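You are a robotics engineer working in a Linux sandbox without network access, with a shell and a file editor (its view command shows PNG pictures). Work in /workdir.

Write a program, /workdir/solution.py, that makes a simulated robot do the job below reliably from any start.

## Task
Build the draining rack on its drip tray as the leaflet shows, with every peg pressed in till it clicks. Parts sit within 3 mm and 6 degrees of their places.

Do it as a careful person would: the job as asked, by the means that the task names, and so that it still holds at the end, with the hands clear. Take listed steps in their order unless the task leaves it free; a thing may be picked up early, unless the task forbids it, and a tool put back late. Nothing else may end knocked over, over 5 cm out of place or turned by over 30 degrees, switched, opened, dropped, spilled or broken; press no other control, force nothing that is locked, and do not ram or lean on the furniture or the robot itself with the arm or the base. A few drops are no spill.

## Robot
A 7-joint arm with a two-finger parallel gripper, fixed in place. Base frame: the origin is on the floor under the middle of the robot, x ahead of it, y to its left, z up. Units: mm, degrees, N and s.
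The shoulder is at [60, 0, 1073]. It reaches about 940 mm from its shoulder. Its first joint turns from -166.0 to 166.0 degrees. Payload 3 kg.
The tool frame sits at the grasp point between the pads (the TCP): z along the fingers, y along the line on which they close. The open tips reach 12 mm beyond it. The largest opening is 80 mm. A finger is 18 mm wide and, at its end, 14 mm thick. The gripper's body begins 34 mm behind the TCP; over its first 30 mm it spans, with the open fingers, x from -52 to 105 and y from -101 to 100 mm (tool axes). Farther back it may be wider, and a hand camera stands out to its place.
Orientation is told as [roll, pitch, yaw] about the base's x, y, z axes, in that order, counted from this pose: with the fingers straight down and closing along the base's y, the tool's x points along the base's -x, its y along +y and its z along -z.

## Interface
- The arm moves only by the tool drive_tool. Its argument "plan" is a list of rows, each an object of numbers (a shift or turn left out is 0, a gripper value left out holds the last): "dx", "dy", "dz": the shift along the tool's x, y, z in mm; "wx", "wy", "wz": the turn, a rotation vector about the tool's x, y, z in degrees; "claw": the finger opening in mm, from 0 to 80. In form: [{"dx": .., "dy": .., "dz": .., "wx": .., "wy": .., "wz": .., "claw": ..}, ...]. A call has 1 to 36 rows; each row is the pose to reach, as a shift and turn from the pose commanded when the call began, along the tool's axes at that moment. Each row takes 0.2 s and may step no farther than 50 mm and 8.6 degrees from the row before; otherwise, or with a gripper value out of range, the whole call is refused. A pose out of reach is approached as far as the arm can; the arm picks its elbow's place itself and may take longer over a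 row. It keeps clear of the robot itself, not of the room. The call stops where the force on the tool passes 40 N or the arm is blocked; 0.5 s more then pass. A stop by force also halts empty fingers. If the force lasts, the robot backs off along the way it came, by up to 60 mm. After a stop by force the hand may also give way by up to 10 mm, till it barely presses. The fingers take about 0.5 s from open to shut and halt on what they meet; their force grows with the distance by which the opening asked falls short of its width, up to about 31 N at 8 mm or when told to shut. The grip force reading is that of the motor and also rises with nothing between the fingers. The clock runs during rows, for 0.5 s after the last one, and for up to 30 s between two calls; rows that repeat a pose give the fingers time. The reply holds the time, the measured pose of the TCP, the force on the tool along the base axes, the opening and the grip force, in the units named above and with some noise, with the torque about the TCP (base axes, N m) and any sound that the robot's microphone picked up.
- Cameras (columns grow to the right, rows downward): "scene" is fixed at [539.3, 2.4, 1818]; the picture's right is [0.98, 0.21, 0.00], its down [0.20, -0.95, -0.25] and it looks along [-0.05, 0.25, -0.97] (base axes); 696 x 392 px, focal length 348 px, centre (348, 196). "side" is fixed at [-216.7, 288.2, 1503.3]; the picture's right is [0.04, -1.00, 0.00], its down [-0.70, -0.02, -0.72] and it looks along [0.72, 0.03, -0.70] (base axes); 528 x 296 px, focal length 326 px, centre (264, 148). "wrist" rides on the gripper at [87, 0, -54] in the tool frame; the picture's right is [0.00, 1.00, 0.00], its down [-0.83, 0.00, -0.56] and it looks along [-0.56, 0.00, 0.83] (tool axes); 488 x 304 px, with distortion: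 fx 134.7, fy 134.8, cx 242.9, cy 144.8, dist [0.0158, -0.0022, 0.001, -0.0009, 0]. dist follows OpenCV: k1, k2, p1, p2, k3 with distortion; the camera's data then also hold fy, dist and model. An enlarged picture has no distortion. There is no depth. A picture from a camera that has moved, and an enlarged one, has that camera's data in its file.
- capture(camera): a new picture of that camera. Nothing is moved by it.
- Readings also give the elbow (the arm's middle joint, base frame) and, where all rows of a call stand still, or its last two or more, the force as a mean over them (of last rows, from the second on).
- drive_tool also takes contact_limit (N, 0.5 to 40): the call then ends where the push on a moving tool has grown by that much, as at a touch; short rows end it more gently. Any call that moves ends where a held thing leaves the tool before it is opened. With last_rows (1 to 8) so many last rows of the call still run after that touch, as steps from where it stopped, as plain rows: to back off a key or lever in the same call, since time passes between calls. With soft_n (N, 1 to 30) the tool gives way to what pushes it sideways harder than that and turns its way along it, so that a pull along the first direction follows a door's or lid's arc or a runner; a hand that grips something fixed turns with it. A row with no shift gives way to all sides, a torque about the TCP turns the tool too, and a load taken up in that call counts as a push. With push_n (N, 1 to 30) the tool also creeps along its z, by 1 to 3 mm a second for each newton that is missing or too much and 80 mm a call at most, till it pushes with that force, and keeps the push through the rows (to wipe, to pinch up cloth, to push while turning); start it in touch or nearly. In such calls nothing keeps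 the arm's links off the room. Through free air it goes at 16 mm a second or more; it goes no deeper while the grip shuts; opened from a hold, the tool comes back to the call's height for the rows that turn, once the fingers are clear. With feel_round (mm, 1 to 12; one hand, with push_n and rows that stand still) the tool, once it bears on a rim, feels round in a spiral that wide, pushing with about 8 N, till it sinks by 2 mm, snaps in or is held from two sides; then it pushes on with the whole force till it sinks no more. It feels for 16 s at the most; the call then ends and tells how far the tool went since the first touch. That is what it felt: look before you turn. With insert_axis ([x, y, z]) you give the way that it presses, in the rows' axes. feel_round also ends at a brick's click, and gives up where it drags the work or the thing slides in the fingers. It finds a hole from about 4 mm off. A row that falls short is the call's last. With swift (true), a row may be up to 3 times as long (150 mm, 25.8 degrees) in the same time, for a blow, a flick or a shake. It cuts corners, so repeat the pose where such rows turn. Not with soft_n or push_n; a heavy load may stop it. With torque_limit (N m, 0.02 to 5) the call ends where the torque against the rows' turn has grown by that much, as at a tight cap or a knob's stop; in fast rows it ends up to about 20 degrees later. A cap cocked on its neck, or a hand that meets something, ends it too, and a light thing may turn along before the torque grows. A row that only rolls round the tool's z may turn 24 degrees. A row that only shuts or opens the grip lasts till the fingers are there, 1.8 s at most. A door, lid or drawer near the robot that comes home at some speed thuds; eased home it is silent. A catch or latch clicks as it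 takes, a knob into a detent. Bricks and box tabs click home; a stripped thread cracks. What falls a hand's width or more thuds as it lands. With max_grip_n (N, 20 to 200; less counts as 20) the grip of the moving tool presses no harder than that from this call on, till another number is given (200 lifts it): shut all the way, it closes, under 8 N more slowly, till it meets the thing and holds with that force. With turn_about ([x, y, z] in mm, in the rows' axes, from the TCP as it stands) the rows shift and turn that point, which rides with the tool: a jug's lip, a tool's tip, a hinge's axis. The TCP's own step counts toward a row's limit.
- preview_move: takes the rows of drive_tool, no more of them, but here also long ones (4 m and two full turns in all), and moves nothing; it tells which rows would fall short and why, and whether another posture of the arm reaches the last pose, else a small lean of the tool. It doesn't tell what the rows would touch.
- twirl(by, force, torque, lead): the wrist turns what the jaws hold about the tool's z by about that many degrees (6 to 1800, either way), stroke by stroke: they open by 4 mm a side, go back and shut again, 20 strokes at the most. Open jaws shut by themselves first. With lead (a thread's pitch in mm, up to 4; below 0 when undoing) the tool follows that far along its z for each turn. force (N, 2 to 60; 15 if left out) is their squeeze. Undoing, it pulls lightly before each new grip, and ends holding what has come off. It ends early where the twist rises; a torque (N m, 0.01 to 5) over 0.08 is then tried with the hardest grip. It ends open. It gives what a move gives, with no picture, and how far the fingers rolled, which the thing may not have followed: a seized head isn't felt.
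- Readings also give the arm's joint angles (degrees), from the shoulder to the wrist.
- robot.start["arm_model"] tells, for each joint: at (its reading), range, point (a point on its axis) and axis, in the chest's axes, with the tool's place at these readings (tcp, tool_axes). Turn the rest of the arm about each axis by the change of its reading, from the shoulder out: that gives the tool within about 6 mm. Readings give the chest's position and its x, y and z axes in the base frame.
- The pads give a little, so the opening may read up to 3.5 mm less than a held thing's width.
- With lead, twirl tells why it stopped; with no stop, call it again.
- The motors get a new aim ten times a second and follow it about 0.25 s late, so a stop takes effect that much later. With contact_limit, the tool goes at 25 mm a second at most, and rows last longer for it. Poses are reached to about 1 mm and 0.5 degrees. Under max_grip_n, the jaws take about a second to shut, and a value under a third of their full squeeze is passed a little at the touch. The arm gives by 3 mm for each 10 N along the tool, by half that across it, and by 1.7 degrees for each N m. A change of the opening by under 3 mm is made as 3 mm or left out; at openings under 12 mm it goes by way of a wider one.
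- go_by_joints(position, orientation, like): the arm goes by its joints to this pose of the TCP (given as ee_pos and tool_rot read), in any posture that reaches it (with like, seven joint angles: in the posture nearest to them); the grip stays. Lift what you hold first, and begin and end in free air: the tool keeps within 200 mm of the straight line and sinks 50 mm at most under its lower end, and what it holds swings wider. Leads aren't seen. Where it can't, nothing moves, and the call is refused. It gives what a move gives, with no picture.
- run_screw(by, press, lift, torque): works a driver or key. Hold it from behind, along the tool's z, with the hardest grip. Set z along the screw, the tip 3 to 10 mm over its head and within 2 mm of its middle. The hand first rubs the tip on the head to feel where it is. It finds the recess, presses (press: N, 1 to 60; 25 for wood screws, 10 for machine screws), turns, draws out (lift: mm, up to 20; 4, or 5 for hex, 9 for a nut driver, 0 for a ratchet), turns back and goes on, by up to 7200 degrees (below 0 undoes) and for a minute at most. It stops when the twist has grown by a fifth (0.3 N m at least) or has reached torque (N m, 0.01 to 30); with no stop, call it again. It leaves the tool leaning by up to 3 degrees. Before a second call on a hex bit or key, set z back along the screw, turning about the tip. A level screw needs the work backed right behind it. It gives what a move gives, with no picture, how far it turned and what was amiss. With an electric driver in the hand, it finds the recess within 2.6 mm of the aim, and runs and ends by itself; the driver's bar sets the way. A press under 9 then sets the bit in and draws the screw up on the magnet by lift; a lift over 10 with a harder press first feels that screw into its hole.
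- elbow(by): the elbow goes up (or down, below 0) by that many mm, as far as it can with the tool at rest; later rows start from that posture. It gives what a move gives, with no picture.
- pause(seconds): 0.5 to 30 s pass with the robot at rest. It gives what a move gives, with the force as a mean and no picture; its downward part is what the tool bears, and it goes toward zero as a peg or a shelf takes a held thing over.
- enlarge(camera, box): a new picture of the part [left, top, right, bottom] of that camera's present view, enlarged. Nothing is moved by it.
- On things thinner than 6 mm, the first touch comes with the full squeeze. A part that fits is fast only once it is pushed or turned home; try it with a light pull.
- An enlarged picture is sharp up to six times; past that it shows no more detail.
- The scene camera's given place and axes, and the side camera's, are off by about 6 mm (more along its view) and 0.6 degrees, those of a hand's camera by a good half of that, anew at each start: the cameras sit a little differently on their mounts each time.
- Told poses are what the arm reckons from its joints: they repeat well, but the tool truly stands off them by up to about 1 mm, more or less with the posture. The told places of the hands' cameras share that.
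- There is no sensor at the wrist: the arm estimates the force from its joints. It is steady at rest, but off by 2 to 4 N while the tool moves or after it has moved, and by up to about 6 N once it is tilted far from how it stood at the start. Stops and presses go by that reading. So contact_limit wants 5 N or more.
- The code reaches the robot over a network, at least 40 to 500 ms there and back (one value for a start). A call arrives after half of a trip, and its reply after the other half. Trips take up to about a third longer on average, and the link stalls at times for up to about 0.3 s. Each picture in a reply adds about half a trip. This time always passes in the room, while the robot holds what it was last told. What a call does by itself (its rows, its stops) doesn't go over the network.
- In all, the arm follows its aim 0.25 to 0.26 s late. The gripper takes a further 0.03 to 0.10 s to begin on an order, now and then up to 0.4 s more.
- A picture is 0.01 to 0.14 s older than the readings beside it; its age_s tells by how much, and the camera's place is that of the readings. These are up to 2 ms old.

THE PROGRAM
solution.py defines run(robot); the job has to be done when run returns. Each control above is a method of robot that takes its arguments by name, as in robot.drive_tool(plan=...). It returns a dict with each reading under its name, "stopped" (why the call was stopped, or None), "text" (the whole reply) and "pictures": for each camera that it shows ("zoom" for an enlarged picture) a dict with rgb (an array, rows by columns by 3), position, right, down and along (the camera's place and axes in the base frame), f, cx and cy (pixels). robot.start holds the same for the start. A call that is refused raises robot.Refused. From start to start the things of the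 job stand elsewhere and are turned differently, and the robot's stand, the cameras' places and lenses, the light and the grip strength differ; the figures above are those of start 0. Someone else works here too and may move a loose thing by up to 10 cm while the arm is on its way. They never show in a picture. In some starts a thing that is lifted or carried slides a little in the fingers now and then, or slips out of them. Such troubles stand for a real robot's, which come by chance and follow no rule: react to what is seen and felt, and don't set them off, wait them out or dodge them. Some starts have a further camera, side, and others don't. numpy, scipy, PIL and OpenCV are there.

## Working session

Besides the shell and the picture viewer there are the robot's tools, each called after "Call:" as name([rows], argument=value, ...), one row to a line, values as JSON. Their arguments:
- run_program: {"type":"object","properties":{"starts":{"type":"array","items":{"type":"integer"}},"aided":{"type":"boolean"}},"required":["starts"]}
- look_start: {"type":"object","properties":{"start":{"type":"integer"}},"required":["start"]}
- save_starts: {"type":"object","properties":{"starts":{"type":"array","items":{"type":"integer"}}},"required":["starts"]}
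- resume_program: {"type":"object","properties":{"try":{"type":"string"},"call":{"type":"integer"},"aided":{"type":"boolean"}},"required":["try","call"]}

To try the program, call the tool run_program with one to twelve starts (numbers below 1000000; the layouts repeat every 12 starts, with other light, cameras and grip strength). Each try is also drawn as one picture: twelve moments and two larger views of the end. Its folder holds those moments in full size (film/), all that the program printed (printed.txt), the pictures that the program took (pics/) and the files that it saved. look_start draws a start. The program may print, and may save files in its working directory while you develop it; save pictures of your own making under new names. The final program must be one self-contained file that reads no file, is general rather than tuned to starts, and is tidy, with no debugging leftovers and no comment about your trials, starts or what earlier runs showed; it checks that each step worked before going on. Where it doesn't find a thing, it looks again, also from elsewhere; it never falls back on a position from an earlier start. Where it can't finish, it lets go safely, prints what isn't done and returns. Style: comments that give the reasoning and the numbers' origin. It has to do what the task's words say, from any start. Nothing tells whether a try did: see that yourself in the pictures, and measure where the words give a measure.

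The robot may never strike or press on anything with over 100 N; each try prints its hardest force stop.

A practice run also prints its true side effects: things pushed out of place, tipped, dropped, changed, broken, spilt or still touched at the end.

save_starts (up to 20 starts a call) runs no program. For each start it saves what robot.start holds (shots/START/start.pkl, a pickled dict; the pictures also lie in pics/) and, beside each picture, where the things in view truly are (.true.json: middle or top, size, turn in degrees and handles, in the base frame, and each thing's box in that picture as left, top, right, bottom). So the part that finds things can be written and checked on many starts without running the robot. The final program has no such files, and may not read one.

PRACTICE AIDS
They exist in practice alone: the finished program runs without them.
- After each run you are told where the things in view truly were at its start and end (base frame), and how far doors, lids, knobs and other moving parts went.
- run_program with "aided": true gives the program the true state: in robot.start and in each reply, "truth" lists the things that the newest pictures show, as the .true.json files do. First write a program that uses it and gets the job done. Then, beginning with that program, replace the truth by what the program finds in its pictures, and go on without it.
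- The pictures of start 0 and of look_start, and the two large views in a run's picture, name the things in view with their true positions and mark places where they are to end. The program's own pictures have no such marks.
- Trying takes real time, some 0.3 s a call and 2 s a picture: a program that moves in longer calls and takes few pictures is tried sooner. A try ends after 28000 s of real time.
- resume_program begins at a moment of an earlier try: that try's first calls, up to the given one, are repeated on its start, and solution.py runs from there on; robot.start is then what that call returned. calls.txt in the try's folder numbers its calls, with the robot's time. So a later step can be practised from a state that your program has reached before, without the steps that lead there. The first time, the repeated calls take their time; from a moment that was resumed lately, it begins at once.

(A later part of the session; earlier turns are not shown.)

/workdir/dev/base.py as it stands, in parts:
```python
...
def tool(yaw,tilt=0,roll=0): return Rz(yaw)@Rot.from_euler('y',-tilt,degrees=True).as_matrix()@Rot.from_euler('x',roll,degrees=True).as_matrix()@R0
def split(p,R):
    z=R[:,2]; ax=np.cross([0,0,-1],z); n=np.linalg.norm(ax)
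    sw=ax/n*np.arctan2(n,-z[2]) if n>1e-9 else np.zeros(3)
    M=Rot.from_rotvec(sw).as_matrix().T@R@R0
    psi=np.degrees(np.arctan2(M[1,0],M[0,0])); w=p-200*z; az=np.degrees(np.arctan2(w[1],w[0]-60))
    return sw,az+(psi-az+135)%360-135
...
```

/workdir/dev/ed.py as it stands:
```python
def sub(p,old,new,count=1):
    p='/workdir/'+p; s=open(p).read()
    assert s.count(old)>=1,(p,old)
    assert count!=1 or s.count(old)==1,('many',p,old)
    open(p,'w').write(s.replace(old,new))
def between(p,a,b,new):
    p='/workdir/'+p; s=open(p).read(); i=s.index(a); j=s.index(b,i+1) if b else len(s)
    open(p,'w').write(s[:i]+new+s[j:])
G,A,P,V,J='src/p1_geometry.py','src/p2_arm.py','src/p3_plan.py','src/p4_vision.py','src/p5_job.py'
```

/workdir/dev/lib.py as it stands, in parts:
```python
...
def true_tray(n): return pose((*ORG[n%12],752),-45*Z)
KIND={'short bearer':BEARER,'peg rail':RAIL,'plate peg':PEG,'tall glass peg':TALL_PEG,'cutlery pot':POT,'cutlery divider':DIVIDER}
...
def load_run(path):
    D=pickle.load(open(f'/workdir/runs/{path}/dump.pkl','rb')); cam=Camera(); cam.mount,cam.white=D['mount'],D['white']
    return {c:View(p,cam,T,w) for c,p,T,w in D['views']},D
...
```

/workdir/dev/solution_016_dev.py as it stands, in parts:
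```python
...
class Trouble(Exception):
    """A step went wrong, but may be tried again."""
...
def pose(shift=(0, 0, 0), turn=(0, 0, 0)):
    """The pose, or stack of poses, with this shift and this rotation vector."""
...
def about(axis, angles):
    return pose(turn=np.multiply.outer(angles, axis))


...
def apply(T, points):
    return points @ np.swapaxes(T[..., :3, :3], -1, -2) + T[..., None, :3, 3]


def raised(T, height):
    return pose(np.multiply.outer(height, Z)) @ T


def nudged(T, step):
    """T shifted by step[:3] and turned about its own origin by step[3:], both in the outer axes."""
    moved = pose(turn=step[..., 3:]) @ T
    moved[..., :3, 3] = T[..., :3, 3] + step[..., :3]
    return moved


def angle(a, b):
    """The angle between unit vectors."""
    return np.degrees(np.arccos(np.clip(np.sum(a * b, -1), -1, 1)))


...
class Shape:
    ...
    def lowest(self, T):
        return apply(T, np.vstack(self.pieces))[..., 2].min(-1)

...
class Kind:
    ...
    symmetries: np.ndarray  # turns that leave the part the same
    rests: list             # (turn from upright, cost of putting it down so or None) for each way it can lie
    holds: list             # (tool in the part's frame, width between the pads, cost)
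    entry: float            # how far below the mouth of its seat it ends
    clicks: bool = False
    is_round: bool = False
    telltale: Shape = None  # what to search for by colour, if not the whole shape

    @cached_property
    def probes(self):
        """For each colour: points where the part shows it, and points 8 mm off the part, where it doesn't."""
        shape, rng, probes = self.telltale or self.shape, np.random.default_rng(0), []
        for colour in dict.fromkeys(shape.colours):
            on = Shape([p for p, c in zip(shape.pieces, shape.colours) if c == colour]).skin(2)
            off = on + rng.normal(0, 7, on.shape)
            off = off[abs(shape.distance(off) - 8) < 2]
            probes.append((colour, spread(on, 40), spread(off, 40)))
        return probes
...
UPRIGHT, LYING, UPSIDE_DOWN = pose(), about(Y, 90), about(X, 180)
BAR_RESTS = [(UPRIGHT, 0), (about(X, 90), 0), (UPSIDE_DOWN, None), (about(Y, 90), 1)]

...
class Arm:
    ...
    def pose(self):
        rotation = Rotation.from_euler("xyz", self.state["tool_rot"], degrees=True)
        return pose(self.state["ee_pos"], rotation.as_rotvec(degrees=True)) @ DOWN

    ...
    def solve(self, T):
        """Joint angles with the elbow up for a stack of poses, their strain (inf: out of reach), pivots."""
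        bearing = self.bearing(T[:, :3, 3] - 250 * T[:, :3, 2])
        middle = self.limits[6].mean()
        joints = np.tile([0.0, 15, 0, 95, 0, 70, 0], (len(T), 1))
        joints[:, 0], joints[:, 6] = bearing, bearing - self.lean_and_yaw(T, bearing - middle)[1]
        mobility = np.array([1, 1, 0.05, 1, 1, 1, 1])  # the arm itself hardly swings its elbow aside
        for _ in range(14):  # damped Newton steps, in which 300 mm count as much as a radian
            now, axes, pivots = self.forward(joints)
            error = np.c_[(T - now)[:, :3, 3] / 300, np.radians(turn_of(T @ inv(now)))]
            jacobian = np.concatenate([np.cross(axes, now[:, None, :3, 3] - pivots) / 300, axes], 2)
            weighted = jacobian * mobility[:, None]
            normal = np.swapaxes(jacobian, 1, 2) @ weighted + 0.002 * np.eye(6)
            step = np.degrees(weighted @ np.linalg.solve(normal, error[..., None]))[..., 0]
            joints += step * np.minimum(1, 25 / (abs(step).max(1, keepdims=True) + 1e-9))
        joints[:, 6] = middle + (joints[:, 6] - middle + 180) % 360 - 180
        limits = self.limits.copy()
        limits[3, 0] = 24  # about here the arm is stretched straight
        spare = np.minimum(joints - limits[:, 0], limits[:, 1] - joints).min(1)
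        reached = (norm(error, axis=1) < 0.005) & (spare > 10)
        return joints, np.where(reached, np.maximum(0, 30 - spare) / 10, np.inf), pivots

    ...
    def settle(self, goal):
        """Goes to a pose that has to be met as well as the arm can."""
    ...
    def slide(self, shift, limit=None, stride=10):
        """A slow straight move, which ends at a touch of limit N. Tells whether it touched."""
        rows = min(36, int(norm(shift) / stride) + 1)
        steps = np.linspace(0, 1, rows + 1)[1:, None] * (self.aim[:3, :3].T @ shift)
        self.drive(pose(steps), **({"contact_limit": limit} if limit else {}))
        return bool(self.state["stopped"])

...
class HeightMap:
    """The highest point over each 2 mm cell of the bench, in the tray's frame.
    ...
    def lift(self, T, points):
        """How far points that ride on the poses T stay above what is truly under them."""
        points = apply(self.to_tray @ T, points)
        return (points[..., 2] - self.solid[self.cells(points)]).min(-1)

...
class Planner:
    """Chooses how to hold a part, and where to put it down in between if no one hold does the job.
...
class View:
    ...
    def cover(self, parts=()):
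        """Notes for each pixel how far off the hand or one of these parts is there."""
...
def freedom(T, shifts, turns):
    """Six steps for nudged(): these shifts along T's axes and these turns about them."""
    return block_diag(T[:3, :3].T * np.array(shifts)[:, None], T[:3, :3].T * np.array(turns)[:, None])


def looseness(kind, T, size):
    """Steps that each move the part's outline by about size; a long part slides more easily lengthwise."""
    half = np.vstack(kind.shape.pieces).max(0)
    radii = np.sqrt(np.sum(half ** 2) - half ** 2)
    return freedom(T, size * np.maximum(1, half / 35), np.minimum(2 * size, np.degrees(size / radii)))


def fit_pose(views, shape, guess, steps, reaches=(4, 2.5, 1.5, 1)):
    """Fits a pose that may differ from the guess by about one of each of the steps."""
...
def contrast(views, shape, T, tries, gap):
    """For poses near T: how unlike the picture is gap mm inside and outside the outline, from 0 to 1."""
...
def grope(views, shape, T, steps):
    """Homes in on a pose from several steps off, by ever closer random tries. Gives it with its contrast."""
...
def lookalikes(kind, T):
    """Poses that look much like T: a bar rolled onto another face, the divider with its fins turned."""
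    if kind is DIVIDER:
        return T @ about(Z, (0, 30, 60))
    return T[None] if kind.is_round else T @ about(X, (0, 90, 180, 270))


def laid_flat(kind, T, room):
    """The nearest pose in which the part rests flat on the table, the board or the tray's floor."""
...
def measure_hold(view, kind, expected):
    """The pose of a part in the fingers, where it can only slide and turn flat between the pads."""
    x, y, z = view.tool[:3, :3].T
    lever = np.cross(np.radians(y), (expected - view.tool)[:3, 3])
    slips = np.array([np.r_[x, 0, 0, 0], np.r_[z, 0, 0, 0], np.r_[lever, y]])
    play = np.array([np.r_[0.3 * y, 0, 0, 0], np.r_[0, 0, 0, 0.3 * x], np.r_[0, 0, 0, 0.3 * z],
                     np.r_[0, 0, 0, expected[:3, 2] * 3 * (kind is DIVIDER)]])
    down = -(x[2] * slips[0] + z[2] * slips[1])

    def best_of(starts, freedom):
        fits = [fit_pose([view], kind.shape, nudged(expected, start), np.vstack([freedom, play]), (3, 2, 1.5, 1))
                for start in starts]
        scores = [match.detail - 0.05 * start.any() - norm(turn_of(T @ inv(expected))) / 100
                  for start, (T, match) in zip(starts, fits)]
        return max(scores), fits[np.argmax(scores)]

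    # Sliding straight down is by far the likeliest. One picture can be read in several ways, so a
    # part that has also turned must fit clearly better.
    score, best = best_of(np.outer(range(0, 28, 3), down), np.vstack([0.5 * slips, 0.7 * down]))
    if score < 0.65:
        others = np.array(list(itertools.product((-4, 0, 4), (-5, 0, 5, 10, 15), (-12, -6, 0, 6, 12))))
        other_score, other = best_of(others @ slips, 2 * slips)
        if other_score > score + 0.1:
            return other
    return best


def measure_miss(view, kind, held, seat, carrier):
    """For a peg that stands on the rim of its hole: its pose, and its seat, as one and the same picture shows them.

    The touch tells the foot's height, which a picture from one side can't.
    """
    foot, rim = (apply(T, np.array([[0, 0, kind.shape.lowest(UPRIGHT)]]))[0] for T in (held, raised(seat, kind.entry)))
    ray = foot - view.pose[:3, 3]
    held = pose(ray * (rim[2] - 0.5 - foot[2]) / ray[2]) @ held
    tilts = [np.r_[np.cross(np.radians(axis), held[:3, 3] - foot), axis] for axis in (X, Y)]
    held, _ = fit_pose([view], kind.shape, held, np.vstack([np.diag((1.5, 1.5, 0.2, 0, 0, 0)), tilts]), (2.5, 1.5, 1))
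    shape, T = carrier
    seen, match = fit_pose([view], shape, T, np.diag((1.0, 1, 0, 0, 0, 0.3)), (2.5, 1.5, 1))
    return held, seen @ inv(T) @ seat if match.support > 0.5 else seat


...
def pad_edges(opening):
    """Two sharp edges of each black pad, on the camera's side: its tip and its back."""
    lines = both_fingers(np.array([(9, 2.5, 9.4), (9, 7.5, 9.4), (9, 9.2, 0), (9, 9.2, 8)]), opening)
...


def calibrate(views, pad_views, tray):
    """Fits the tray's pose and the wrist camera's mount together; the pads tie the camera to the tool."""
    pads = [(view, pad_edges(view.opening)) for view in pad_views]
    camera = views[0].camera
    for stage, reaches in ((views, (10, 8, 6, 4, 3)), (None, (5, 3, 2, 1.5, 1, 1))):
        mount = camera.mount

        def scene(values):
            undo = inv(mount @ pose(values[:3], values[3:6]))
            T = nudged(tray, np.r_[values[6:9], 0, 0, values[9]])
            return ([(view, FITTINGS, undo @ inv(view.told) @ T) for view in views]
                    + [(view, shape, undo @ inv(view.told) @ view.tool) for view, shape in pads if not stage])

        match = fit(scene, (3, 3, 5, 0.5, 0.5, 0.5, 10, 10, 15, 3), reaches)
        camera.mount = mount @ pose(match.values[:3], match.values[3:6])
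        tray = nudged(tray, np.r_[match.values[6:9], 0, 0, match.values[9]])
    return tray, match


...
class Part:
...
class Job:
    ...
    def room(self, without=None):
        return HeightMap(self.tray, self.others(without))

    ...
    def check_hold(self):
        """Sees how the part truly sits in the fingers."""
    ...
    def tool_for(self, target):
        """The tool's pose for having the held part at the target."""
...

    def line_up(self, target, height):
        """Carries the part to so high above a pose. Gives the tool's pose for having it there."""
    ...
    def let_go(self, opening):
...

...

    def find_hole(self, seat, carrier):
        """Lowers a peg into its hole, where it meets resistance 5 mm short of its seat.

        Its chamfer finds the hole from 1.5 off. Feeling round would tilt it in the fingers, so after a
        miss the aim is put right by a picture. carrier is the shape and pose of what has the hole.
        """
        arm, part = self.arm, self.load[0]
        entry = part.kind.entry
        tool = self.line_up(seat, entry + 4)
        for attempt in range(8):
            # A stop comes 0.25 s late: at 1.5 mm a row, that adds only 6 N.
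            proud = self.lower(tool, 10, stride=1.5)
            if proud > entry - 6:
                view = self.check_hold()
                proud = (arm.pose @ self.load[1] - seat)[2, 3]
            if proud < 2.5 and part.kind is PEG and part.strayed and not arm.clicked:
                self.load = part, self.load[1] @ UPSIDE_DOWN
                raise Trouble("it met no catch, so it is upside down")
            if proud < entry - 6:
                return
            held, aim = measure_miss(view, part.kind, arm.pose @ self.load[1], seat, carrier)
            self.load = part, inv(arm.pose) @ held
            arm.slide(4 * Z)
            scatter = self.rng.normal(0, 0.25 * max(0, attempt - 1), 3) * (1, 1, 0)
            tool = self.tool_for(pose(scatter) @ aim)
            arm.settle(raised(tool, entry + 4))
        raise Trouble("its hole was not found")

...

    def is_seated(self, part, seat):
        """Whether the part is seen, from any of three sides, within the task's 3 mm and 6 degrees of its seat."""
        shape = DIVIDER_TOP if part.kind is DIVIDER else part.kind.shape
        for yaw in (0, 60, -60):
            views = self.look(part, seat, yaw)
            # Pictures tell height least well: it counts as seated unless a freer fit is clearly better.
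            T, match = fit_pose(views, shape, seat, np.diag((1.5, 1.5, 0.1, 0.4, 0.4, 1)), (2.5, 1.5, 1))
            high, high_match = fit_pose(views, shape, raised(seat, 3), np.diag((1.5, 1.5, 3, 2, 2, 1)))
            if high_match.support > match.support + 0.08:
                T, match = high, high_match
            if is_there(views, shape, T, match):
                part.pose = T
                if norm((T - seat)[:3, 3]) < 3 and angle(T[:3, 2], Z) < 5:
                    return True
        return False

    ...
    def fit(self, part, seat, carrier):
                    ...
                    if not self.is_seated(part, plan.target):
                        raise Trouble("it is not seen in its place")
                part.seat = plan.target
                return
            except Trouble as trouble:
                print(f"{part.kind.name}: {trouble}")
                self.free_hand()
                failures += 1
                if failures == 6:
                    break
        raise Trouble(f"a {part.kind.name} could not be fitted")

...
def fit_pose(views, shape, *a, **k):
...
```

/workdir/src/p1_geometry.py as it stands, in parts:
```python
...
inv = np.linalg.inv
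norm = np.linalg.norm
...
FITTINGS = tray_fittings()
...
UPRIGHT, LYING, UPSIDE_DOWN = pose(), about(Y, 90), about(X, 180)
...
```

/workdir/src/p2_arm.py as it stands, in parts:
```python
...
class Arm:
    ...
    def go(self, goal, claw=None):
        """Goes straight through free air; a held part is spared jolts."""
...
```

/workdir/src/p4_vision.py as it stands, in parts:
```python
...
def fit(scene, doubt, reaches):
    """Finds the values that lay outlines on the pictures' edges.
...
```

View /workdir/dev/a.png

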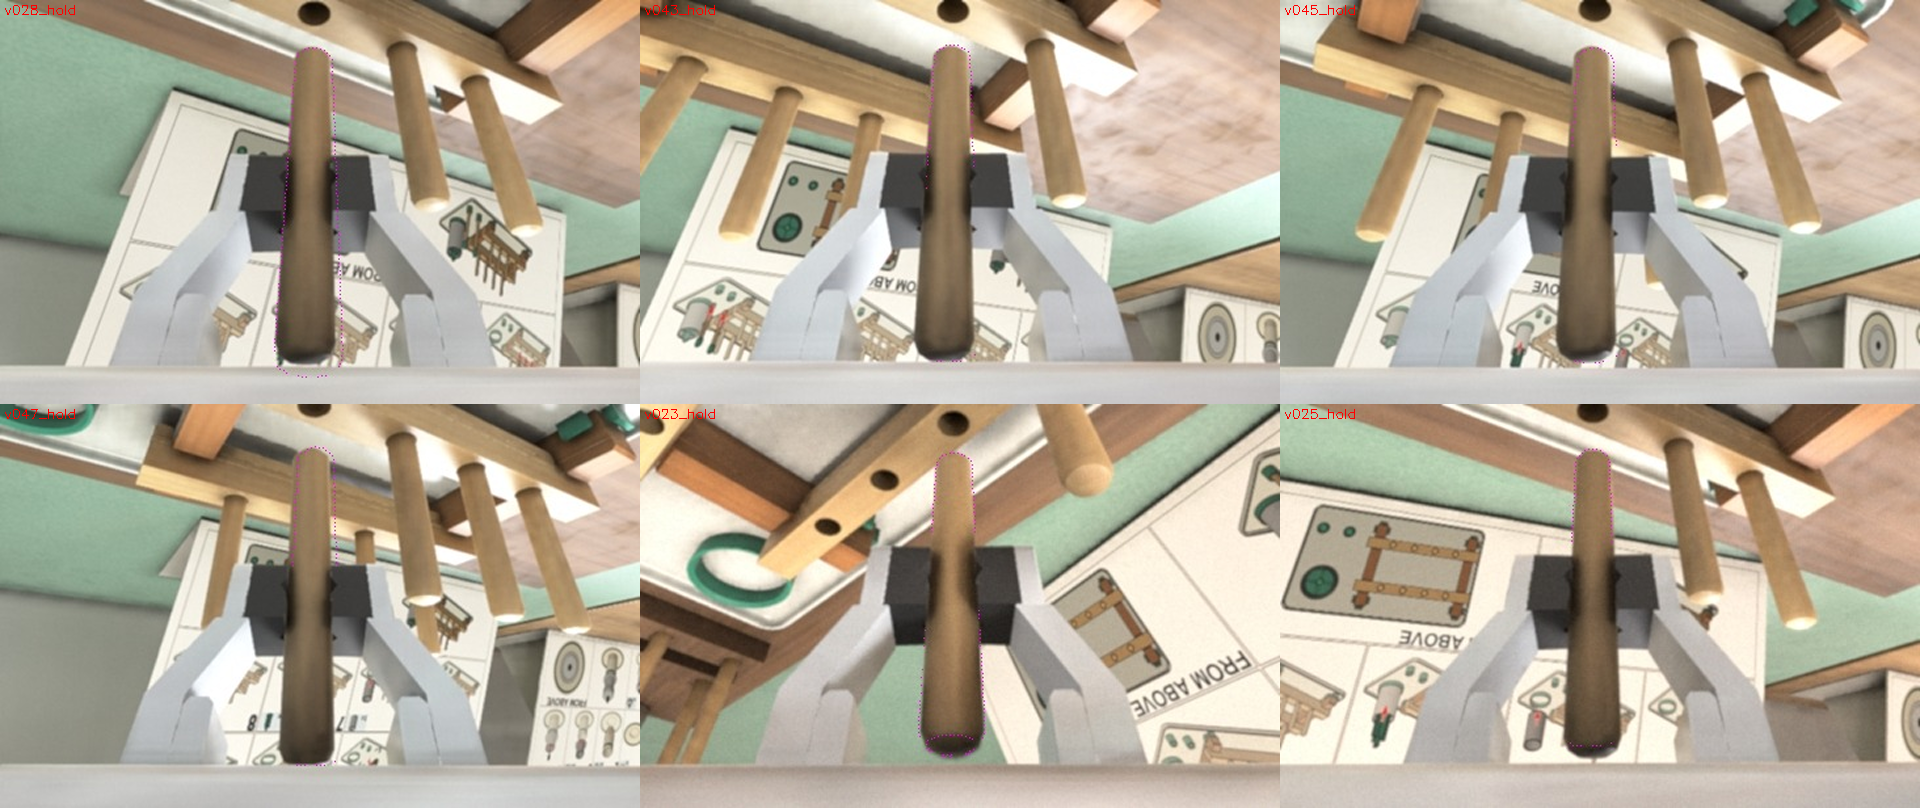

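```bash
cd /workdir && awk '$1>=55 && $1<=160' runs/016_start1205/log.txt | cut -c1-150 | sed 's/  */ /g'; grep -h -B3 'left the tool' runs/01[346]_start*/log.txt | grep PLAN | cut -c1-80; cat dev/lib.py
```

```text
 58 103 see bearer True [ 25.5 -146.5 6. ] up[-0.0, 0.0, 1.0] s0.95 d0.90 n1568 c0.78 ERR[-0.1 -0.3 0.3] tilt 0/0 v007_bearer
 59 103 PLAN bearer lean 0>0 grip [-0. 0. 3.] open 44 FINAL [92. 0. 13.] up[0.0, 0.0, 1.0]
 69 116 [] z 798.1 F [-0.9, -1.9, -1.4] w 0.0 ['stopped in row 6: the held thing left the tool; the commanded pose is now the measured one']
 69 117 TROUBLE ('it slipped out of the fingers',) [ 49.6 -93.4 45.8] up[-0.0, -0.01, -1.0] [3.6, 19.0, 29.3, 147.7, -31.3, 18.3, 69.2] ['0.81']
 74 122 see bearer False [ 37.5 -124.8 9.9] up[0.0, -1.0, 0.0] s0.45 d0.45 n1408 c0.64 ERR[-0.2 -0.4 -3.8] tilt 90/14 v008_bearer
 78 127 cands bearer [('0.70', [38, -127, 10]), ('0.69', [38, -127, 11]), ('0.67', [38, -128, 16]), ('0.64', [38, -128, 15])]
 82 132 see bearer True [ 37.7 -123.9 12.2] up[0.07, 0.25, 0.97] s0.94 d0.94 n1172 c0.67 ERR[ 0.5 0.1 -1.6] tilt 15/14 v009_bearer
 83 132 PLAN bearer lean 4>0 grip [-0. 0. 13.] open 44 FINAL [92. 0. 13.] up[0.0, 0.0, 1.0]
 92 142 [] z 803.4 F [-0.1, -1.6, 0.0] w 0.0 ['stopped in row 1: the held thing left the tool; the commanded pose is now the measured one']
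 92 143 TROUBLE ('it slipped out of the fingers',) [ 37.5 -127. 51.1] up[-0.07, 0.0, -1.0] [-6.2, 16.1, 38.1, 153.1, -49.1, 17.7, 104.9] ['0.80'
 97 149 see bearer False [ 45.9 -123.5 9.8] up[0.0, -1.0, 0.0] s0.54 d0.39 n1649 c0.39 ERR[17.7 17.6 7. ] tilt 90/90 v010_bearer
101 154 cands bearer [('0.76', [46, -149, 3]), ('0.76', [46, -149, 3]), ('0.60', [94, -137, 1]), ('0.58', [94, -137, 6])]
105 159 see bearer True [ 45.7 -147.9 3. ] up[0.0, 1.0, 0.0] s0.95 d0.90 n1732 c0.80 ERR[0.2 0.5 0.3] tilt 90/90 v011_bearer
106 159 PLAN bearer lean 30>60 grip [ 0. -10. 0.] open 50 VIA [ 450. -155. 73.] up[-1.0, 0.0, 0.0]
114 171 [] z 874.4 F [-0.2, -0.1, -1.1] w 0.0 ['stopped in row 3: the held thing left the tool; the commanded pose is now the measured one']
114 172 TROUBLE ('it slipped out of the fingers',) [ 45.2 -147.9 122.1] up[0.5, -0.0, -0.87] [-7.3, 1.7, 36.9, 149.9, 34.0, 49.1, 35.0] ['0.97']
119 178 see bearer True [ 43.1 -133.4 3. ] up[-0.0, -1.0, 0.0] s0.93 d0.86 n1661 c0.84 ERR[ 0.7 -0.4 0.3] tilt 90/90 v012_bearer
120 178 PLAN bearer lean 45>45 grip [-65. 10. 0.] open 36 VIA [ 450. -155. 73.] up[-1.0, 0.0, 0.0]
132 200 hold d [ 0.3 0.8 -0.1] [0. 0.3 0.2] s0.91 d0.93 fits1 n 458 w 25.3 ERR[-1.1 0.4 1.1] tilt 90/90 EXP[-0.7 1.2 1.3] tilt 90/90 v013_ho
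134 201 ['contact_limit'] z 891.7 F [0.5, -2.0, -0.1] w 25.3 ['TOUCH']
142 213 see bearer True [ 451.3 -154.2 73. ] up[-1.0, -0.0, -0.0] s0.94 d0.92 n667 c0.82 ERR[ 0.3 -0.1 0.3] tilt 90/90 v014_bearer
143 213 PLAN bearer lean 60>30 grip [20. -0. 13.] open 44 FINAL [92. 0. 13.] up[0.0, 0.0, 1.0]
155 235 hold d [-2.2 -0.1 2.8] [ 0. -0.9 -0.1] s0.77 d0.85 fits76 n 362 w 19.6 ERR[ 0.1 1.4 -1.6] tilt 1/0 EXP[-0.3 1.1 1.9] tilt 0/0 v015_ho
157 238 ['contact_limit'] z 781.9 F [1.5, -0.8, -1.7] w 19.6 ['TOUCH']
492   658 PLAN plate peg lean 0>0 grip [ 0.  0. 30.] open 36 FINAL [-20.3 -42.1 
181   275 PLAN plate peg lean 0>0 grip [ 0.  0. 30.] open 36 FINAL [-61.9  41.4 
210   318 PLAN plate peg lean 0>0 grip [ 0.  0. 30.] open 36 FINAL [-21.6  42.6 
 59   103 PLAN bearer lean 0>0 grip [-0.  0.  3.] open 44 FINAL [92.  0. 13.] up
 83   132 PLAN bearer lean 4>0 grip [-0.  0. 13.] open 44 FINAL [92.  0. 13.] up
106   159 PLAN bearer lean 30>60 grip [  0. -10.   0.] open 50 VIA [ 450. -155. 
218   305 PLAN rail lean 0>0 grip [ 0. -0. 16.] open 44 FINAL [  0.  -42.5  25. 
 84   145 PLAN bearer lean 0>0 grip [-0.  0.  8.] open 30 FINAL [-92.   0.  13.]
137   220 PLAN rail lean 0>0 grip [-0.  0.  3.] open 44 FINAL [  0.  -42.5  25. 
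107   180 PLAN rail lean 0>0 grip [-0.  0.  3.] open 44 FINAL [-0.  42.5 25. ] u
# loads the sections as one module for offline tests
import types,glob,sys,pickle,json,time
import numpy as np
S=types.ModuleType('sol'); sys.modules['sol']=S
exec(compile(''.join(open(f).read() for f in sorted(glob.glob('/workdir/src/p[0-9]_*.py'))),'sol','exec'),S.__dict__)
globals().update({k:v for k,v in S.__dict__.items() if not k.startswith('__')})
np.set_printoptions(precision=2,suppress=True,linewidth=170)
ORG={0:(534.7,336.1),1:(463.7,477.1),2:(534.7,477.1),3:(534.7,477.1),4:(569.7,371.1),9:(569.7,371.1),5:(428.7,371.1),6:(534.7,407.1),7:(463.7,407.1),8:(569.7,442.1),10:(499.7,301.1),11:(499.7,301.1)}
def true_tray(n): return pose((*ORG[n%12],752),-45*Z)
KIND={'short bearer':BEARER,'peg rail':RAIL,'plate peg':PEG,'tall glass peg':TALL_PEG,'cutlery pot':POT,'cutlery divider':DIVIDER}
def true_pose(t):
    T=pose(t['centre'],t['yaw']*Z); n=t['name']
    if t['tilt']==90: T=T@about(X,-90)
    elif t['tilt']==95: T=pose(t['centre'],-10*Z)@about(Y,95.5)@about(Z,45)
    elif t['tilt']==18: T=T@about(X,18)
    elif t['tilt']==11: T=T@about(Y,11)
    return T
def truths(n):
    th={}
    for f in glob.glob(f'/workdir/shots/{n%12}/pics/*.true.json'):
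        for t in json.load(open(f))['things']: th[(t['name'],tuple(t['centre']))]=t
    return [t for t in th.values() if t['name'] in KIND]
class FakeRobot:
    def __init__(s,n): s.start=pickle.load(open(f'/workdir/shots/{n}/start.pkl','rb'))
def load8(n):
    sh=pickle.load(open(f'/workdir/runs/008_start{n}/shots.pkl','rb'))[0]; cam=Camera(); V={}
    for s in sh:
        V.setdefault(s['tag'],[]).append(View(s,cam if s['cam']=='wrist' else Camera(),frame(s['ee'][1].T,s['ee'][0]),s['width']))
    return V,cam
def draw(items,name='/workdir/dev/a.png',cols=3,w=480):
    ims=[]
    for view,things,*txt in items:
        k=w/view.size[0]; im=cv2.resize(view.rgb.astype(np.uint8),(w,int(w*.625)),interpolation=cv2.INTER_CUBIC); ky=int(w*.625)/view.size[1]
        for shape,T in things:
            Tc=inv(view.pose)@T; p,_,_=outline(view,shape,Tc)
            for q in view.project(apply(Tc,p)): cv2.circle(im,(int((q[0]+.5)*k),int((q[1]+.5)*ky)),0,(255,0,255),1)
        if txt: cv2.putText(im,str(txt[0]),(4,14),0,.45,(255,0,0),1)
        ims.append(im)
    while len(ims)%cols: ims.append(np.zeros_like(ims[0]))
    cv2.imwrite(name,np.vstack([np.hstack(ims[i:i+cols]) for i in range(0,len(ims),cols)])[...,::-1])
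def xyzr(T): return np.r_[T[:3,3],turn_of(T)]
def load_run(path):
    D=pickle.load(open(f'/workdir/runs/{path}/dump.pkl','rb')); cam=Camera(); cam.mount,cam.white=D['mount'],D['white']
    return {c:View(p,cam,T,w) for c,p,T,w in D['views']},D
def pegs(tray): return [Part(PEG,tray@pose((u,v,33))) for v in HOLDER_PLATE_V for u in HOLDER_U]+[Part(TALL_PEG,tray@pose((u,95,58))) for u in HOLDER_U]
def show(ims,cols=3,w=480,name='/workdir/dev/a.png'):
    out=[]
    for im in ims:
        if im.ndim==2: im=np.repeat(im[...,None]*255,3,2)
        out.append(cv2.resize(im.astype(np.uint8),(w,int(w*.625)),interpolation=cv2.INTER_AREA))
    while len(out)%cols: out.append(np.zeros_like(out[0]))
    cv2.imwrite(name,np.vstack([np.hstack(out[i:i+cols]) for i in range(0,len(out),cols)])[...,::-1])
```

```bash
cd /workdir/dev && nproc && cat > t5.py <<'E'
from lib import *
import os
for run in sorted(os.listdir('/workdir/runs')):
    if not run.startswith(('014','016')): continue
    V,D=load_run(run); calls=sorted(V)
    pv=[V[c] for c in calls[7:9]]
    out=[]
    for v in pv:
        T,m=fit_pose([v],pad_edges(v.opening),v.tool,freedom(v.tool,(0,2,2),(0,0,0)),(2,1.5,1))
        out.append((round(v.opening),(inv(v.tool)@T)[1:3,3],m.length,round(m.support,2)))
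    # y offsets of held pegs
    ys=[]
    for r in D['rec']:
        if r['what']=='hold' and r['kind']=='plate peg':
            v=V[r['calls'][0]]; v.cover(); g=r['guess']; x,y,z=v.tool[:3,:3].T
            T,m=fit_pose([v],PEG.shape,g,np.array([np.r_[2*y,0,0,0],np.r_[0,0,1,0,0,0]]),(2,1.5,1))
            ys.append((inv(v.tool)@T)[1,3])
    print(run[4:],*out,'peg y %.2f +- %.2f'%(np.median(ys),np.std(ys)))
E
python3 t5.py
```

```text
2
start1205 (30, array([0.04, 0.24]), 52, np.float32(1.0)) (70, array([-0.08,  0.14]), 38, np.float32(1.0)) peg y nan +- nan
start2402 (30, array([-0.28,  0.01]), 44, np.float32(1.0)) (70, array([-0.5 ,  0.58]), 33, np.float32(1.0)) peg y nan +- nan
start2403 (30, array([ 0.02, -0.18]), 52, np.float32(1.0)) (70, array([ 0.05, -0.08]), 39, np.float32(1.0)) peg y nan +- nan
start2404 (30, array([ 0., -0.]), 50, np.float32(1.0)) (70, array([ 0.12, -0.36]), 36, np.float32(1.0)) peg y nan +- nan
start2406 (30, array([0.05, 0.07]), 50, np.float32(1.0)) (70, array([0.12, 0.66]), 36, np.float32(1.0)) peg y nan +- nan
start2407 (30, array([0.84, 1.31]), 49, np.float32(1.0)) (70, array([0.35, 0.32]), 36, np.float32(1.0)) peg y nan +- nan
start2409 (30, array([-0.08,  0.15]), 56, np.float32(1.0)) (70, array([-0.58,  0.01]), 42, np.float32(0.95)) peg y nan +- nan
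start2411 (30, array([-0.37,  0.02]), 48, np.float32(1.0)) (70, array([-0.07,  0.3 ]), 36, np.float32(1.0)) peg y nan +- nan
start1205 (30, array([0.  , 0.96]), 52, np.float32(1.0)) (70, array([-0.29,  0.54]), 39, np.float32(1.0)) peg y 0.26 +- 0.78
start2400 (30, array([0.14, 0.23]), 52, np.float32(1.0)) (70, array([-0.04,  0.35]), 38, np.float32(1.0)) peg y 0.82 +- 0.67
start2401 (30, array([-1.37, -0.12]), 50, np.float32(1.0)) (70, array([-0.78, -0.07]), 36, np.float32(0.69)) peg y -1.14 +- 0.54
start2404 (30, array([ 0.12, -0.09]), 50, np.float32(1.0)) (70, array([-0.25,  0.15]), 36, np.float32(1.0)) peg y -0.24 +- 0.37
start2405 (30, array([-0.24, -0.07]), 54, np.float32(1.0)) (70, array([0.01, 0.1 ]), 40, np.float32(1.0)) peg y -0.29 +- 0.48
start2406 (30, array([-0.01,  0.08]), 50, np.float32(1.0)) (70, array([0.29, 0.28]), 36, np.float32(1.0)) peg y 0.29 +- 0.54
start2408 (30, array([0.12, 0.12]), 48, np.float32(1.0)) (70, array([ 0.25, -0.16]), 36, np.float32(1.0)) peg y 0.41 +- 0.31
start2409 (30, array([-0.07,  0.1 ]), 56, np.float32(1.0)) (70, array([-0.1 , -0.04]), 42, np.float32(0.9)) peg y -0.05 +- 0.55
numpy/_core/fromnumeric.py:3860: RuntimeWarning: Mean of empty slice.
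  return _methods._mean(a, axis=axis, dtype=dtype,
numpy/_core/_methods.py:144: RuntimeWarning: invalid value encountered in scalar divide
  ret = ret.dtype.type(ret / rcount)
numpy/_core/_methods.py:222: RuntimeWarning: Degrees of freedom <= 0 for slice
  ret = _var(a, axis=axis, dtype=dtype, out=out, ddof=ddof,
numpy/_core/_methods.py:180: RuntimeWarning: invalid value encountered in divide
  arrmean = um.true_divide(arrmean, div, out=arrmean,
numpy/_core/_methods.py:214: RuntimeWarning: invalid value encountered in scalar divide
  ret = ret.dtype.type(ret / rcount)
```

```bash
cd /workdir/dev && cat > t6.py <<'E'
from lib import *
import os,copy
from multiprocessing import Pool
def calib(views,pad_views,tray,play,rep):
    pads=[(view,pad_edges(view.opening)) for view in pad_views]
    camera=views[0].camera
    for stage,reaches in ((views,(10,8,6,4,3)),(None,(5,3,2,1.5,1,1))):
        mount=camera.mount
        def scene(values):
            undo=inv(mount@pose(values[:3],values[3:6]))
            T=nudged(tray,np.r_[values[6:9],0,0,values[9]])
            sh=pose(values[10:].reshape(-1,3))
            return ([(view,FITTINGS,undo@inv(view.told)@s@T) for view,s in zip(views,sh)]
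                    +[(view,shape,undo@inv(view.told)@view.tool) for view,shape in pads if not stage]*rep)
        match=fit(scene,(3,3,5,.5,.5,.5,10,10,15,3)+(play,)*3*len(views),reaches)
        camera.mount=mount@pose(match.values[:3],match.values[3:6])
        tray=nudged(tray,np.r_[match.values[6:9],0,0,match.values[9]])
    return tray,match
def one(run):
    V,D=load_run(run); calls=sorted(V); n=int(run.split('start')[1]); res=[]
    for play,rep in CF:
        V[calls[0]].camera.mount=pose()
        tray,m=calib([V[c] for c in calls[2:7]],[V[c] for c in calls[7:9]],D['tray']@pose((2,-2,3)),play,rep)
        pr=[]
        for c in calls[7:9]:
            v=V[c]; T,_=fit_pose([v],pad_edges(v.opening),v.tool,freedom(v.tool,(0,2,2),(0,0,0)),(2,1.5,1)); pr.append((inv(v.tool)@T)[1:3,3])
        E=[]
        for r in D['rec']:
            if r['what']=='measure' and r['kind'] in('plate peg','tall peg') and len(r['calls'])==2:
                kind=PEG if r['kind']=='plate peg' else TALL_PEG
                t=min(r['truth'],key=lambda t:norm(r['guess'][:3,3]-t['centre']))
                if t['tilt']>1: continue
                vs=[V[c] for c in r['calls']]
                T,mm=fit_pose(vs,kind.shape,pose(t['centre']),np.diag((2.,2,2,0,0,0)),(3,2,1.5,1))
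                E.append(T[:3,3]-t['centre'])
        res.append(np.r_[(tray-true_tray(n))[:3,3],np.mean(pr,0),np.mean(E,0),m.support])
    return res
CF=[(0.001,1),(0.5,1),(0.5,3),(0.2,3)]
runs=[r for r in sorted(os.listdir('/workdir/runs')) if r.startswith(('014','016'))]
with Pool(2) as p: R=np.array(p.map(one,runs))
for k,c in enumerate(CF): print(c,'rms',np.sqrt((R[:,k]**2).mean(0)),'\n        max',abs(R[:,k]).max(0),'\n       mean',R[:,k].mean(0))
E
OMP_NUM_THREADS=1 timeout 570 python3 t6.py
```

```text
(0.001, 1) rms [0.93 1.15 0.6  0.35 0.33 0.49 0.75 0.63 0.95] 
        max [2.19 2.48 1.15 1.08 0.82 0.94 2.07 1.27 0.98] 
       mean [-0.44 -0.5  -0.41 -0.08  0.17  0.09 -0.29 -0.47  0.95]
(0.5, 1) rms [0.84 1.04 0.68 0.11 0.15 0.4  0.71 0.65 0.96] 
        max [2.02 2.22 1.25 0.32 0.42 0.84 1.93 1.41 0.98] 
       mean [-0.41 -0.47 -0.24 -0.02  0.02  0.08 -0.25 -0.32  0.96]
(0.5, 3) rms [0.82 1.01 0.64 0.11 0.15 0.37 0.69 0.64 0.96] 
        max [1.96 2.23 1.22 0.31 0.46 0.67 1.86 1.38 0.98] 
       mean [-0.37 -0.43 -0.24 -0.04  0.01  0.1  -0.25 -0.33  0.96]
(0.2, 3) rms [0.89 1.1  0.62 0.1  0.15 0.39 0.71 0.64 0.96] 
        max [2.12 2.44 1.15 0.28 0.42 0.8  1.92 1.36 0.98] 
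       mean [-0.41 -0.47 -0.27 -0.03  0.01  0.1  -0.26 -0.35  0.96]
```

```bash
cd /workdir && for k in divider pot; do for d in runs/01[46]_start*; do grep "see $k" $d/log.txt | grep -E '\[ ?17[0-9]\.[0-9 ] +4' | sed 's/.*\] s\([0-9.]*\) d[0-9.]* n\([0-9]*\) c\([-0-9.]*\) .*/s\1 n\2 c\3;/' | tr '\n' ' '; echo -n "| "; done; echo; done; grep -h " False " runs/016_start*/log.txt | sed 's/  */ /g' | cut -c1-140
```

```text
| s0.84 n336 c0.68; | s0.91 n353 c0.73; | s0.73 n347 c0.55; | s0.90 n344 c0.72; | s0.92 n349 c0.74; | | s0.91 n340 c0.72; | s0.93 n352 c0.71; | s0.95 n347 c0.74; | s0.91 n348 c0.74; | s0.93 n348 c0.73; | s0.92 n361 c0.73; | s0.91 n343 c0.72; | s0.94 n340 c0.70; | s0.89 n363 c0.75; | 
| s0.91 n923 c0.76; | s0.81 n983 c0.72; | s0.89 n963 c0.72; | s0.82 n957 c0.72; | s0.93 n962 c0.74; | | s0.91 n943 c0.70; | s0.81 n979 c0.70; | s0.92 n963 c0.72; | s0.83 n968 c0.72; | s0.88 n961 c0.70; | s0.87 n1001 c0.71; | s0.79 n950 c0.73; | s0.90 n939 c0.73; | s0.90 n1003 c0.74; | 
 74 122 see bearer False [ 37.5 -124.8 9.9] up[0.0, -1.0, 0.0] s0.45 d0.45 n1408 c0.64 ERR[-0.2 -0.4 -3.8] tilt 90/14 v008_bearer
 97 149 see bearer False [ 45.9 -123.5 9.8] up[0.0, -1.0, 0.0] s0.54 d0.39 n1649 c0.39 ERR[17.7 17.6 7. ] tilt 90/90 v010_bearer
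244 366 see plate peg False [-213. -107. 32.3] up[-0.25, -0.05, 0.97] s0.44 d0.47 n213 c0.37 ERR[-33.9 -13.1 32.6] tilt 15/90 v030_platepeg
183 299 see rail False [-292.3 -23. 12. ] up[0.03, 0.3, -0.95] s0.44 d0.40 n1228 c0.24 ERR[ 18.9 -27. 5.5] tilt 162/0 v019_rail
```

```bash
cd /workdir/dev && python3 - <<'E'
from ed import *
sub(V,'''            T = nudged(tray, np.r_[values[6:9], 0, 0, values[9]])
            return ([(view, FITTINGS, undo @ inv(view.told) @ T) for view in views]
                    + [(view, shape, undo @ inv(view.told) @ view.tool) for view, shape in pads if not stage])

        match = fit(scene, (3, 3, 5, 0.5, 0.5, 0.5, 10, 10, 15, 3), reaches)
''','''            trays = pose(values[10:].reshape(-1, 3)) @ nudged(tray, np.r_[values[6:9], 0, 0, values[9]])
            return ([(view, FITTINGS, undo @ inv(view.told) @ T) for view, T in zip(views, trays)]
                    + [(view, shape, undo @ inv(view.told) @ view.tool) for view, shape in pads])

        # The mount's shift and turn, the tray's shift and yaw, and the error of the arm's pose in each view.
        match = fit(scene, (3, 3, 5, 0.5, 0.5, 0.5, 10, 10, 15, 3) + (0.5, 0.5, 0.5) * len(views), reaches)
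''')
sub(V,'''    pads = [(view, pad_edges(view.opening)) for view in pad_views]
    camera = views[0].camera
    for stage, reaches in ((views, (10, 8, 6, 4, 3)), (None, (5, 3, 2, 1.5, 1, 1))):
''','''    all_pads = [(view, pad_edges(view.opening)) for view in pad_views]
    camera = views[0].camera
    for pads, reaches in (([], (10, 8, 6, 4, 3)), (all_pads, (5, 3, 2, 1.5, 1, 1))):
''')
sub(V,'''    play = np.array([np.r_[0.3 * y, 0, 0, 0]''','''    play = np.array([np.r_[0.5 * y, 0, 0, 0]''')
sub(V,'''    # part that has also turned must fit clearly better.
''','''    # part that has also turned must show well and fit clearly better. Pegs are too light to turn.
''')
sub(V,'''    if score < 0.65:
''','''    if score < 0.65 and not kind.clicks:
''')
sub(V,"if other_score > score + 0.1:","if other_score > score + 0.1 and other[1].length > 100:")
sub(G,"(UPSIDE_DOWN, None), (about(Y, 90), 1)]","(UPSIDE_DOWN, 1), (about(Y, 90), 1)]")
between(J,"    def find_hole(self","    def is_seated(",'''    def bear_down(self, tool, short):
        """Steps down till the held peg clicks, won't go on, or is so far short of this pose of the tool.

        A peg that hangs on its chamfer pops in at about 10 N, its catch takes 15 N, and at about 23 N it
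        slides in the fingers. Steps of 2.5 mm add 8 N at most, and push straighter than push_n does.
        """
        arm, rim, unloaded = self.arm, self.load[0].kind.entry - 6, self.arm.push
        for _ in range(24):
            proud = arm.pose[2, 3] - tool[2, 3]
            if arm.clicked or proud < short or arm.push - unloaded > (15 if proud > rim else 24):
                return
            arm.slide(-2.5 * Z)

    def press_in(self, seat, carrier):
        """Presses the held peg into its hole; with a hand that leans too much, only stands it in there.

        Its chamfer finds the hole from 2 mm off. Feeling round would tilt it in the fingers, so after a
        miss the aim is put right by a picture. carrier is the shape and pose of what has the hole.
        """
        arm, (part, in_hand) = self.arm, self.load
        entry, tool = part.kind.entry, seat @ inv(in_hand)
        offset = part.kind.foot(part.pose) - part.kind.foot(seat)
        if norm(offset[:2]) < 4 and offset[2] < entry - 3:  # it stands in its hole already, maybe askew
            arm.go(raised(tool, max(offset[2], 5)))
        else:
            tool = self.line_up(seat, entry + 4)
        straight = angle(tool[:3, 2], -Z) < Planner.PRESS_LEAN
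        for attempt in range(8):
            self.bear_down(tool, -6 if straight else 7)  # the catch begins 5 mm short of the seat
            if arm.clicked:
                break
            view = self.check_hold()
            held = arm.pose @ self.load[1]
            proud = held[2, 3] - seat[2, 3]
            if proud < 2.5 and part.strayed:
                self.load = part, self.load[1] @ UPSIDE_DOWN
                raise Trouble("it met no catch, so it is upside down")
            if proud < entry - 6:
                break
            held, aim = measure_miss(view, part.kind, held, seat, carrier)
            self.load = part, inv(arm.pose) @ held
            arm.slide((arm.pose[2, 3] + 4 - arm.aim[2, 3]) * Z)
            # Where pictures don't help, ever wider random tries do.
            tool = self.tool_for(pose(self.rng.normal(0, 0.3 * attempt, 3) * (1, 1, 0)) @ aim)
            arm.settle(raised(tool, entry + 4))
        else:
            raise Trouble("its hole was not found")
        self.let_go(arm.width + Planner.RELEASE)
        if straight and not arm.clicked:
            raise Trouble("it did not click")

''')
sub(G,'''    @cached_property
    def probes(self):''','''    def foot(self, T):
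        """The middle of the lower end, with the part at T."""
        return T[:3, 3] + T[:3, 2] * self.shape.lowest(UPRIGHT)

    @cached_property
    def probes(self):''')
sub(V,"foot, rim = (apply(T, np.array([[0, 0, kind.shape.lowest(UPRIGHT)]]))[0] for T in (held, raised(seat, kind.entry)))","foot, rim = kind.foot(held), kind.foot(raised(seat, kind.entry))")
sub(J,"for _ in range(14):\n            try:","for _ in range(24):\n            try:")
sub(J,"if failures == 6:","if failures == 8:")
E
cat > t7.py <<'E'
from lib import *
import os,sys
from multiprocessing import Pool
K={k.name:k for k in KIND.values()}
def scored(views,kind,guess,room):
    shape,skin=kind.shape,kind.shape.skin(4)
    groped,_=grope(views,shape,guess,looseness(kind,guess,2.5))
    fits=[fit_pose(views,shape,T,looseness(kind,T,2)) for T in lookalikes(kind,groped)]
    bonus=[-np.clip(abs(room.lift(T,skin))-3,0,8)/40 for T,m in fits]
    sc=[m.support+b for (T,m),b in zip(fits,bonus)]
    for T in (*lookalikes(kind,guess),fits[np.argmax(sc)][0]):
        flat=laid_flat(kind,T,room); flat,_=grope(views,shape,flat,looseness(kind,flat,2.5)*(1,1,0,0,0,1))
        fits.append(fit_pose(views,shape,flat,np.diag((2,2,0.3,0,0,2)),(2.5,1.5,1))); bonus.append(.06)
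    return fits,bonus
def one(run):
    V,D=load_run(run); out=[]
    for r in D['rec']:
        if r['what']=='measure' and r['kind'] in('rail','bearer') and r['truth']:
            kind=K[r['kind']]; vs=[V[c] for c in r['calls']]
            parts=[Part(K[n],T) for n,T in r['parts'] if T is not None]
            oth=[p for p in parts if not(p.kind is kind and norm((p.pose-r['guess'])[:3,3])<1e-6)]
            for v in vs: v.cover(oth)
            fits,bonus=scored(vs,kind,r['guess'],HeightMap(D['tray'],oth))
            rows=[]
            for (T,m),b in zip(fits,bonus):
                t=min(r['truth'],key=lambda t:norm(T[:3,3]-t['centre']))
                good=norm(T[:3,3]-t['centre'])<4 and abs(angle(T[:3,2],Z)-t['tilt'])<4
                rows.append((good,m.support,m.detail,b,contrast(vs,kind.shape,T,T[None],1.5)[0],m.length))
            out.append((run,r['calls'],r['kind'],np.array(rows,float)))
    return out
runs=[r for r in sorted(os.listdir('/workdir/runs')) if r.startswith(tuple(sys.argv[1:]))]
with Pool(2) as p: R=sum(p.map(one,runs),[])
pickle.dump(R,open('t7.pkl','wb'))
for name,w in (('s',(1,0,1,0)),('sd',(.5,.5,1,0)),('sdc',(.4,.3,1,.3)),('sc',(.7,0,1,.3))):
    M=[]
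    for run,c,k,A in R:
        if A[:,0].any():
            s=A[:,1:5]@w; g=A[:,0]>0
            M.append((s[g].max()-(s[~g].max() if (~g).any() else 0),run[4:],c[0]))
    M.sort(); print(name,len(M),[('%.2f'%m,r,c) for m,r,c in M[:7]])
E
OMP_NUM_THREADS=1 timeout 570 python3 t7.py 014 016
```

```text
s 147 [('-0.01', 'start2403', 43), ('-0.01', 'start2405', 139), ('-0.01', 'start2405', 144), ('-0.01', 'start2403', 143), ('-0.01', 'start2405', 134), ('-0.00', 'start2405', 129), ('0.01', 'start2405', 149)]
sd 147 [('0.01', 'start2402', 83), ('0.06', 'start2409', 51), ('0.06', 'start2411', 56), ('0.06', 'start2409', 83), ('0.06', 'start2407', 53), ('0.07', 'start2405', 144), ('0.07', 'start2405', 139)]
sdc 147 [('0.00', 'start1205', 80), ('0.01', 'start2402', 83), ('0.06', 'start2409', 51), ('0.06', 'start1205', 166), ('0.06', 'start2407', 53), ('0.06', 'start2407', 85), ('0.06', 'start2411', 48)]
sc 147 [('0.01', 'start1205', 80), ('0.01', 'start2403', 143), ('0.01', 'start2403', 43), ('0.02', 'start2405', 134), ('0.02', 'start2405', 144), ('0.02', 'start2405', 139), ('0.02', 'start2405', 129)]
```

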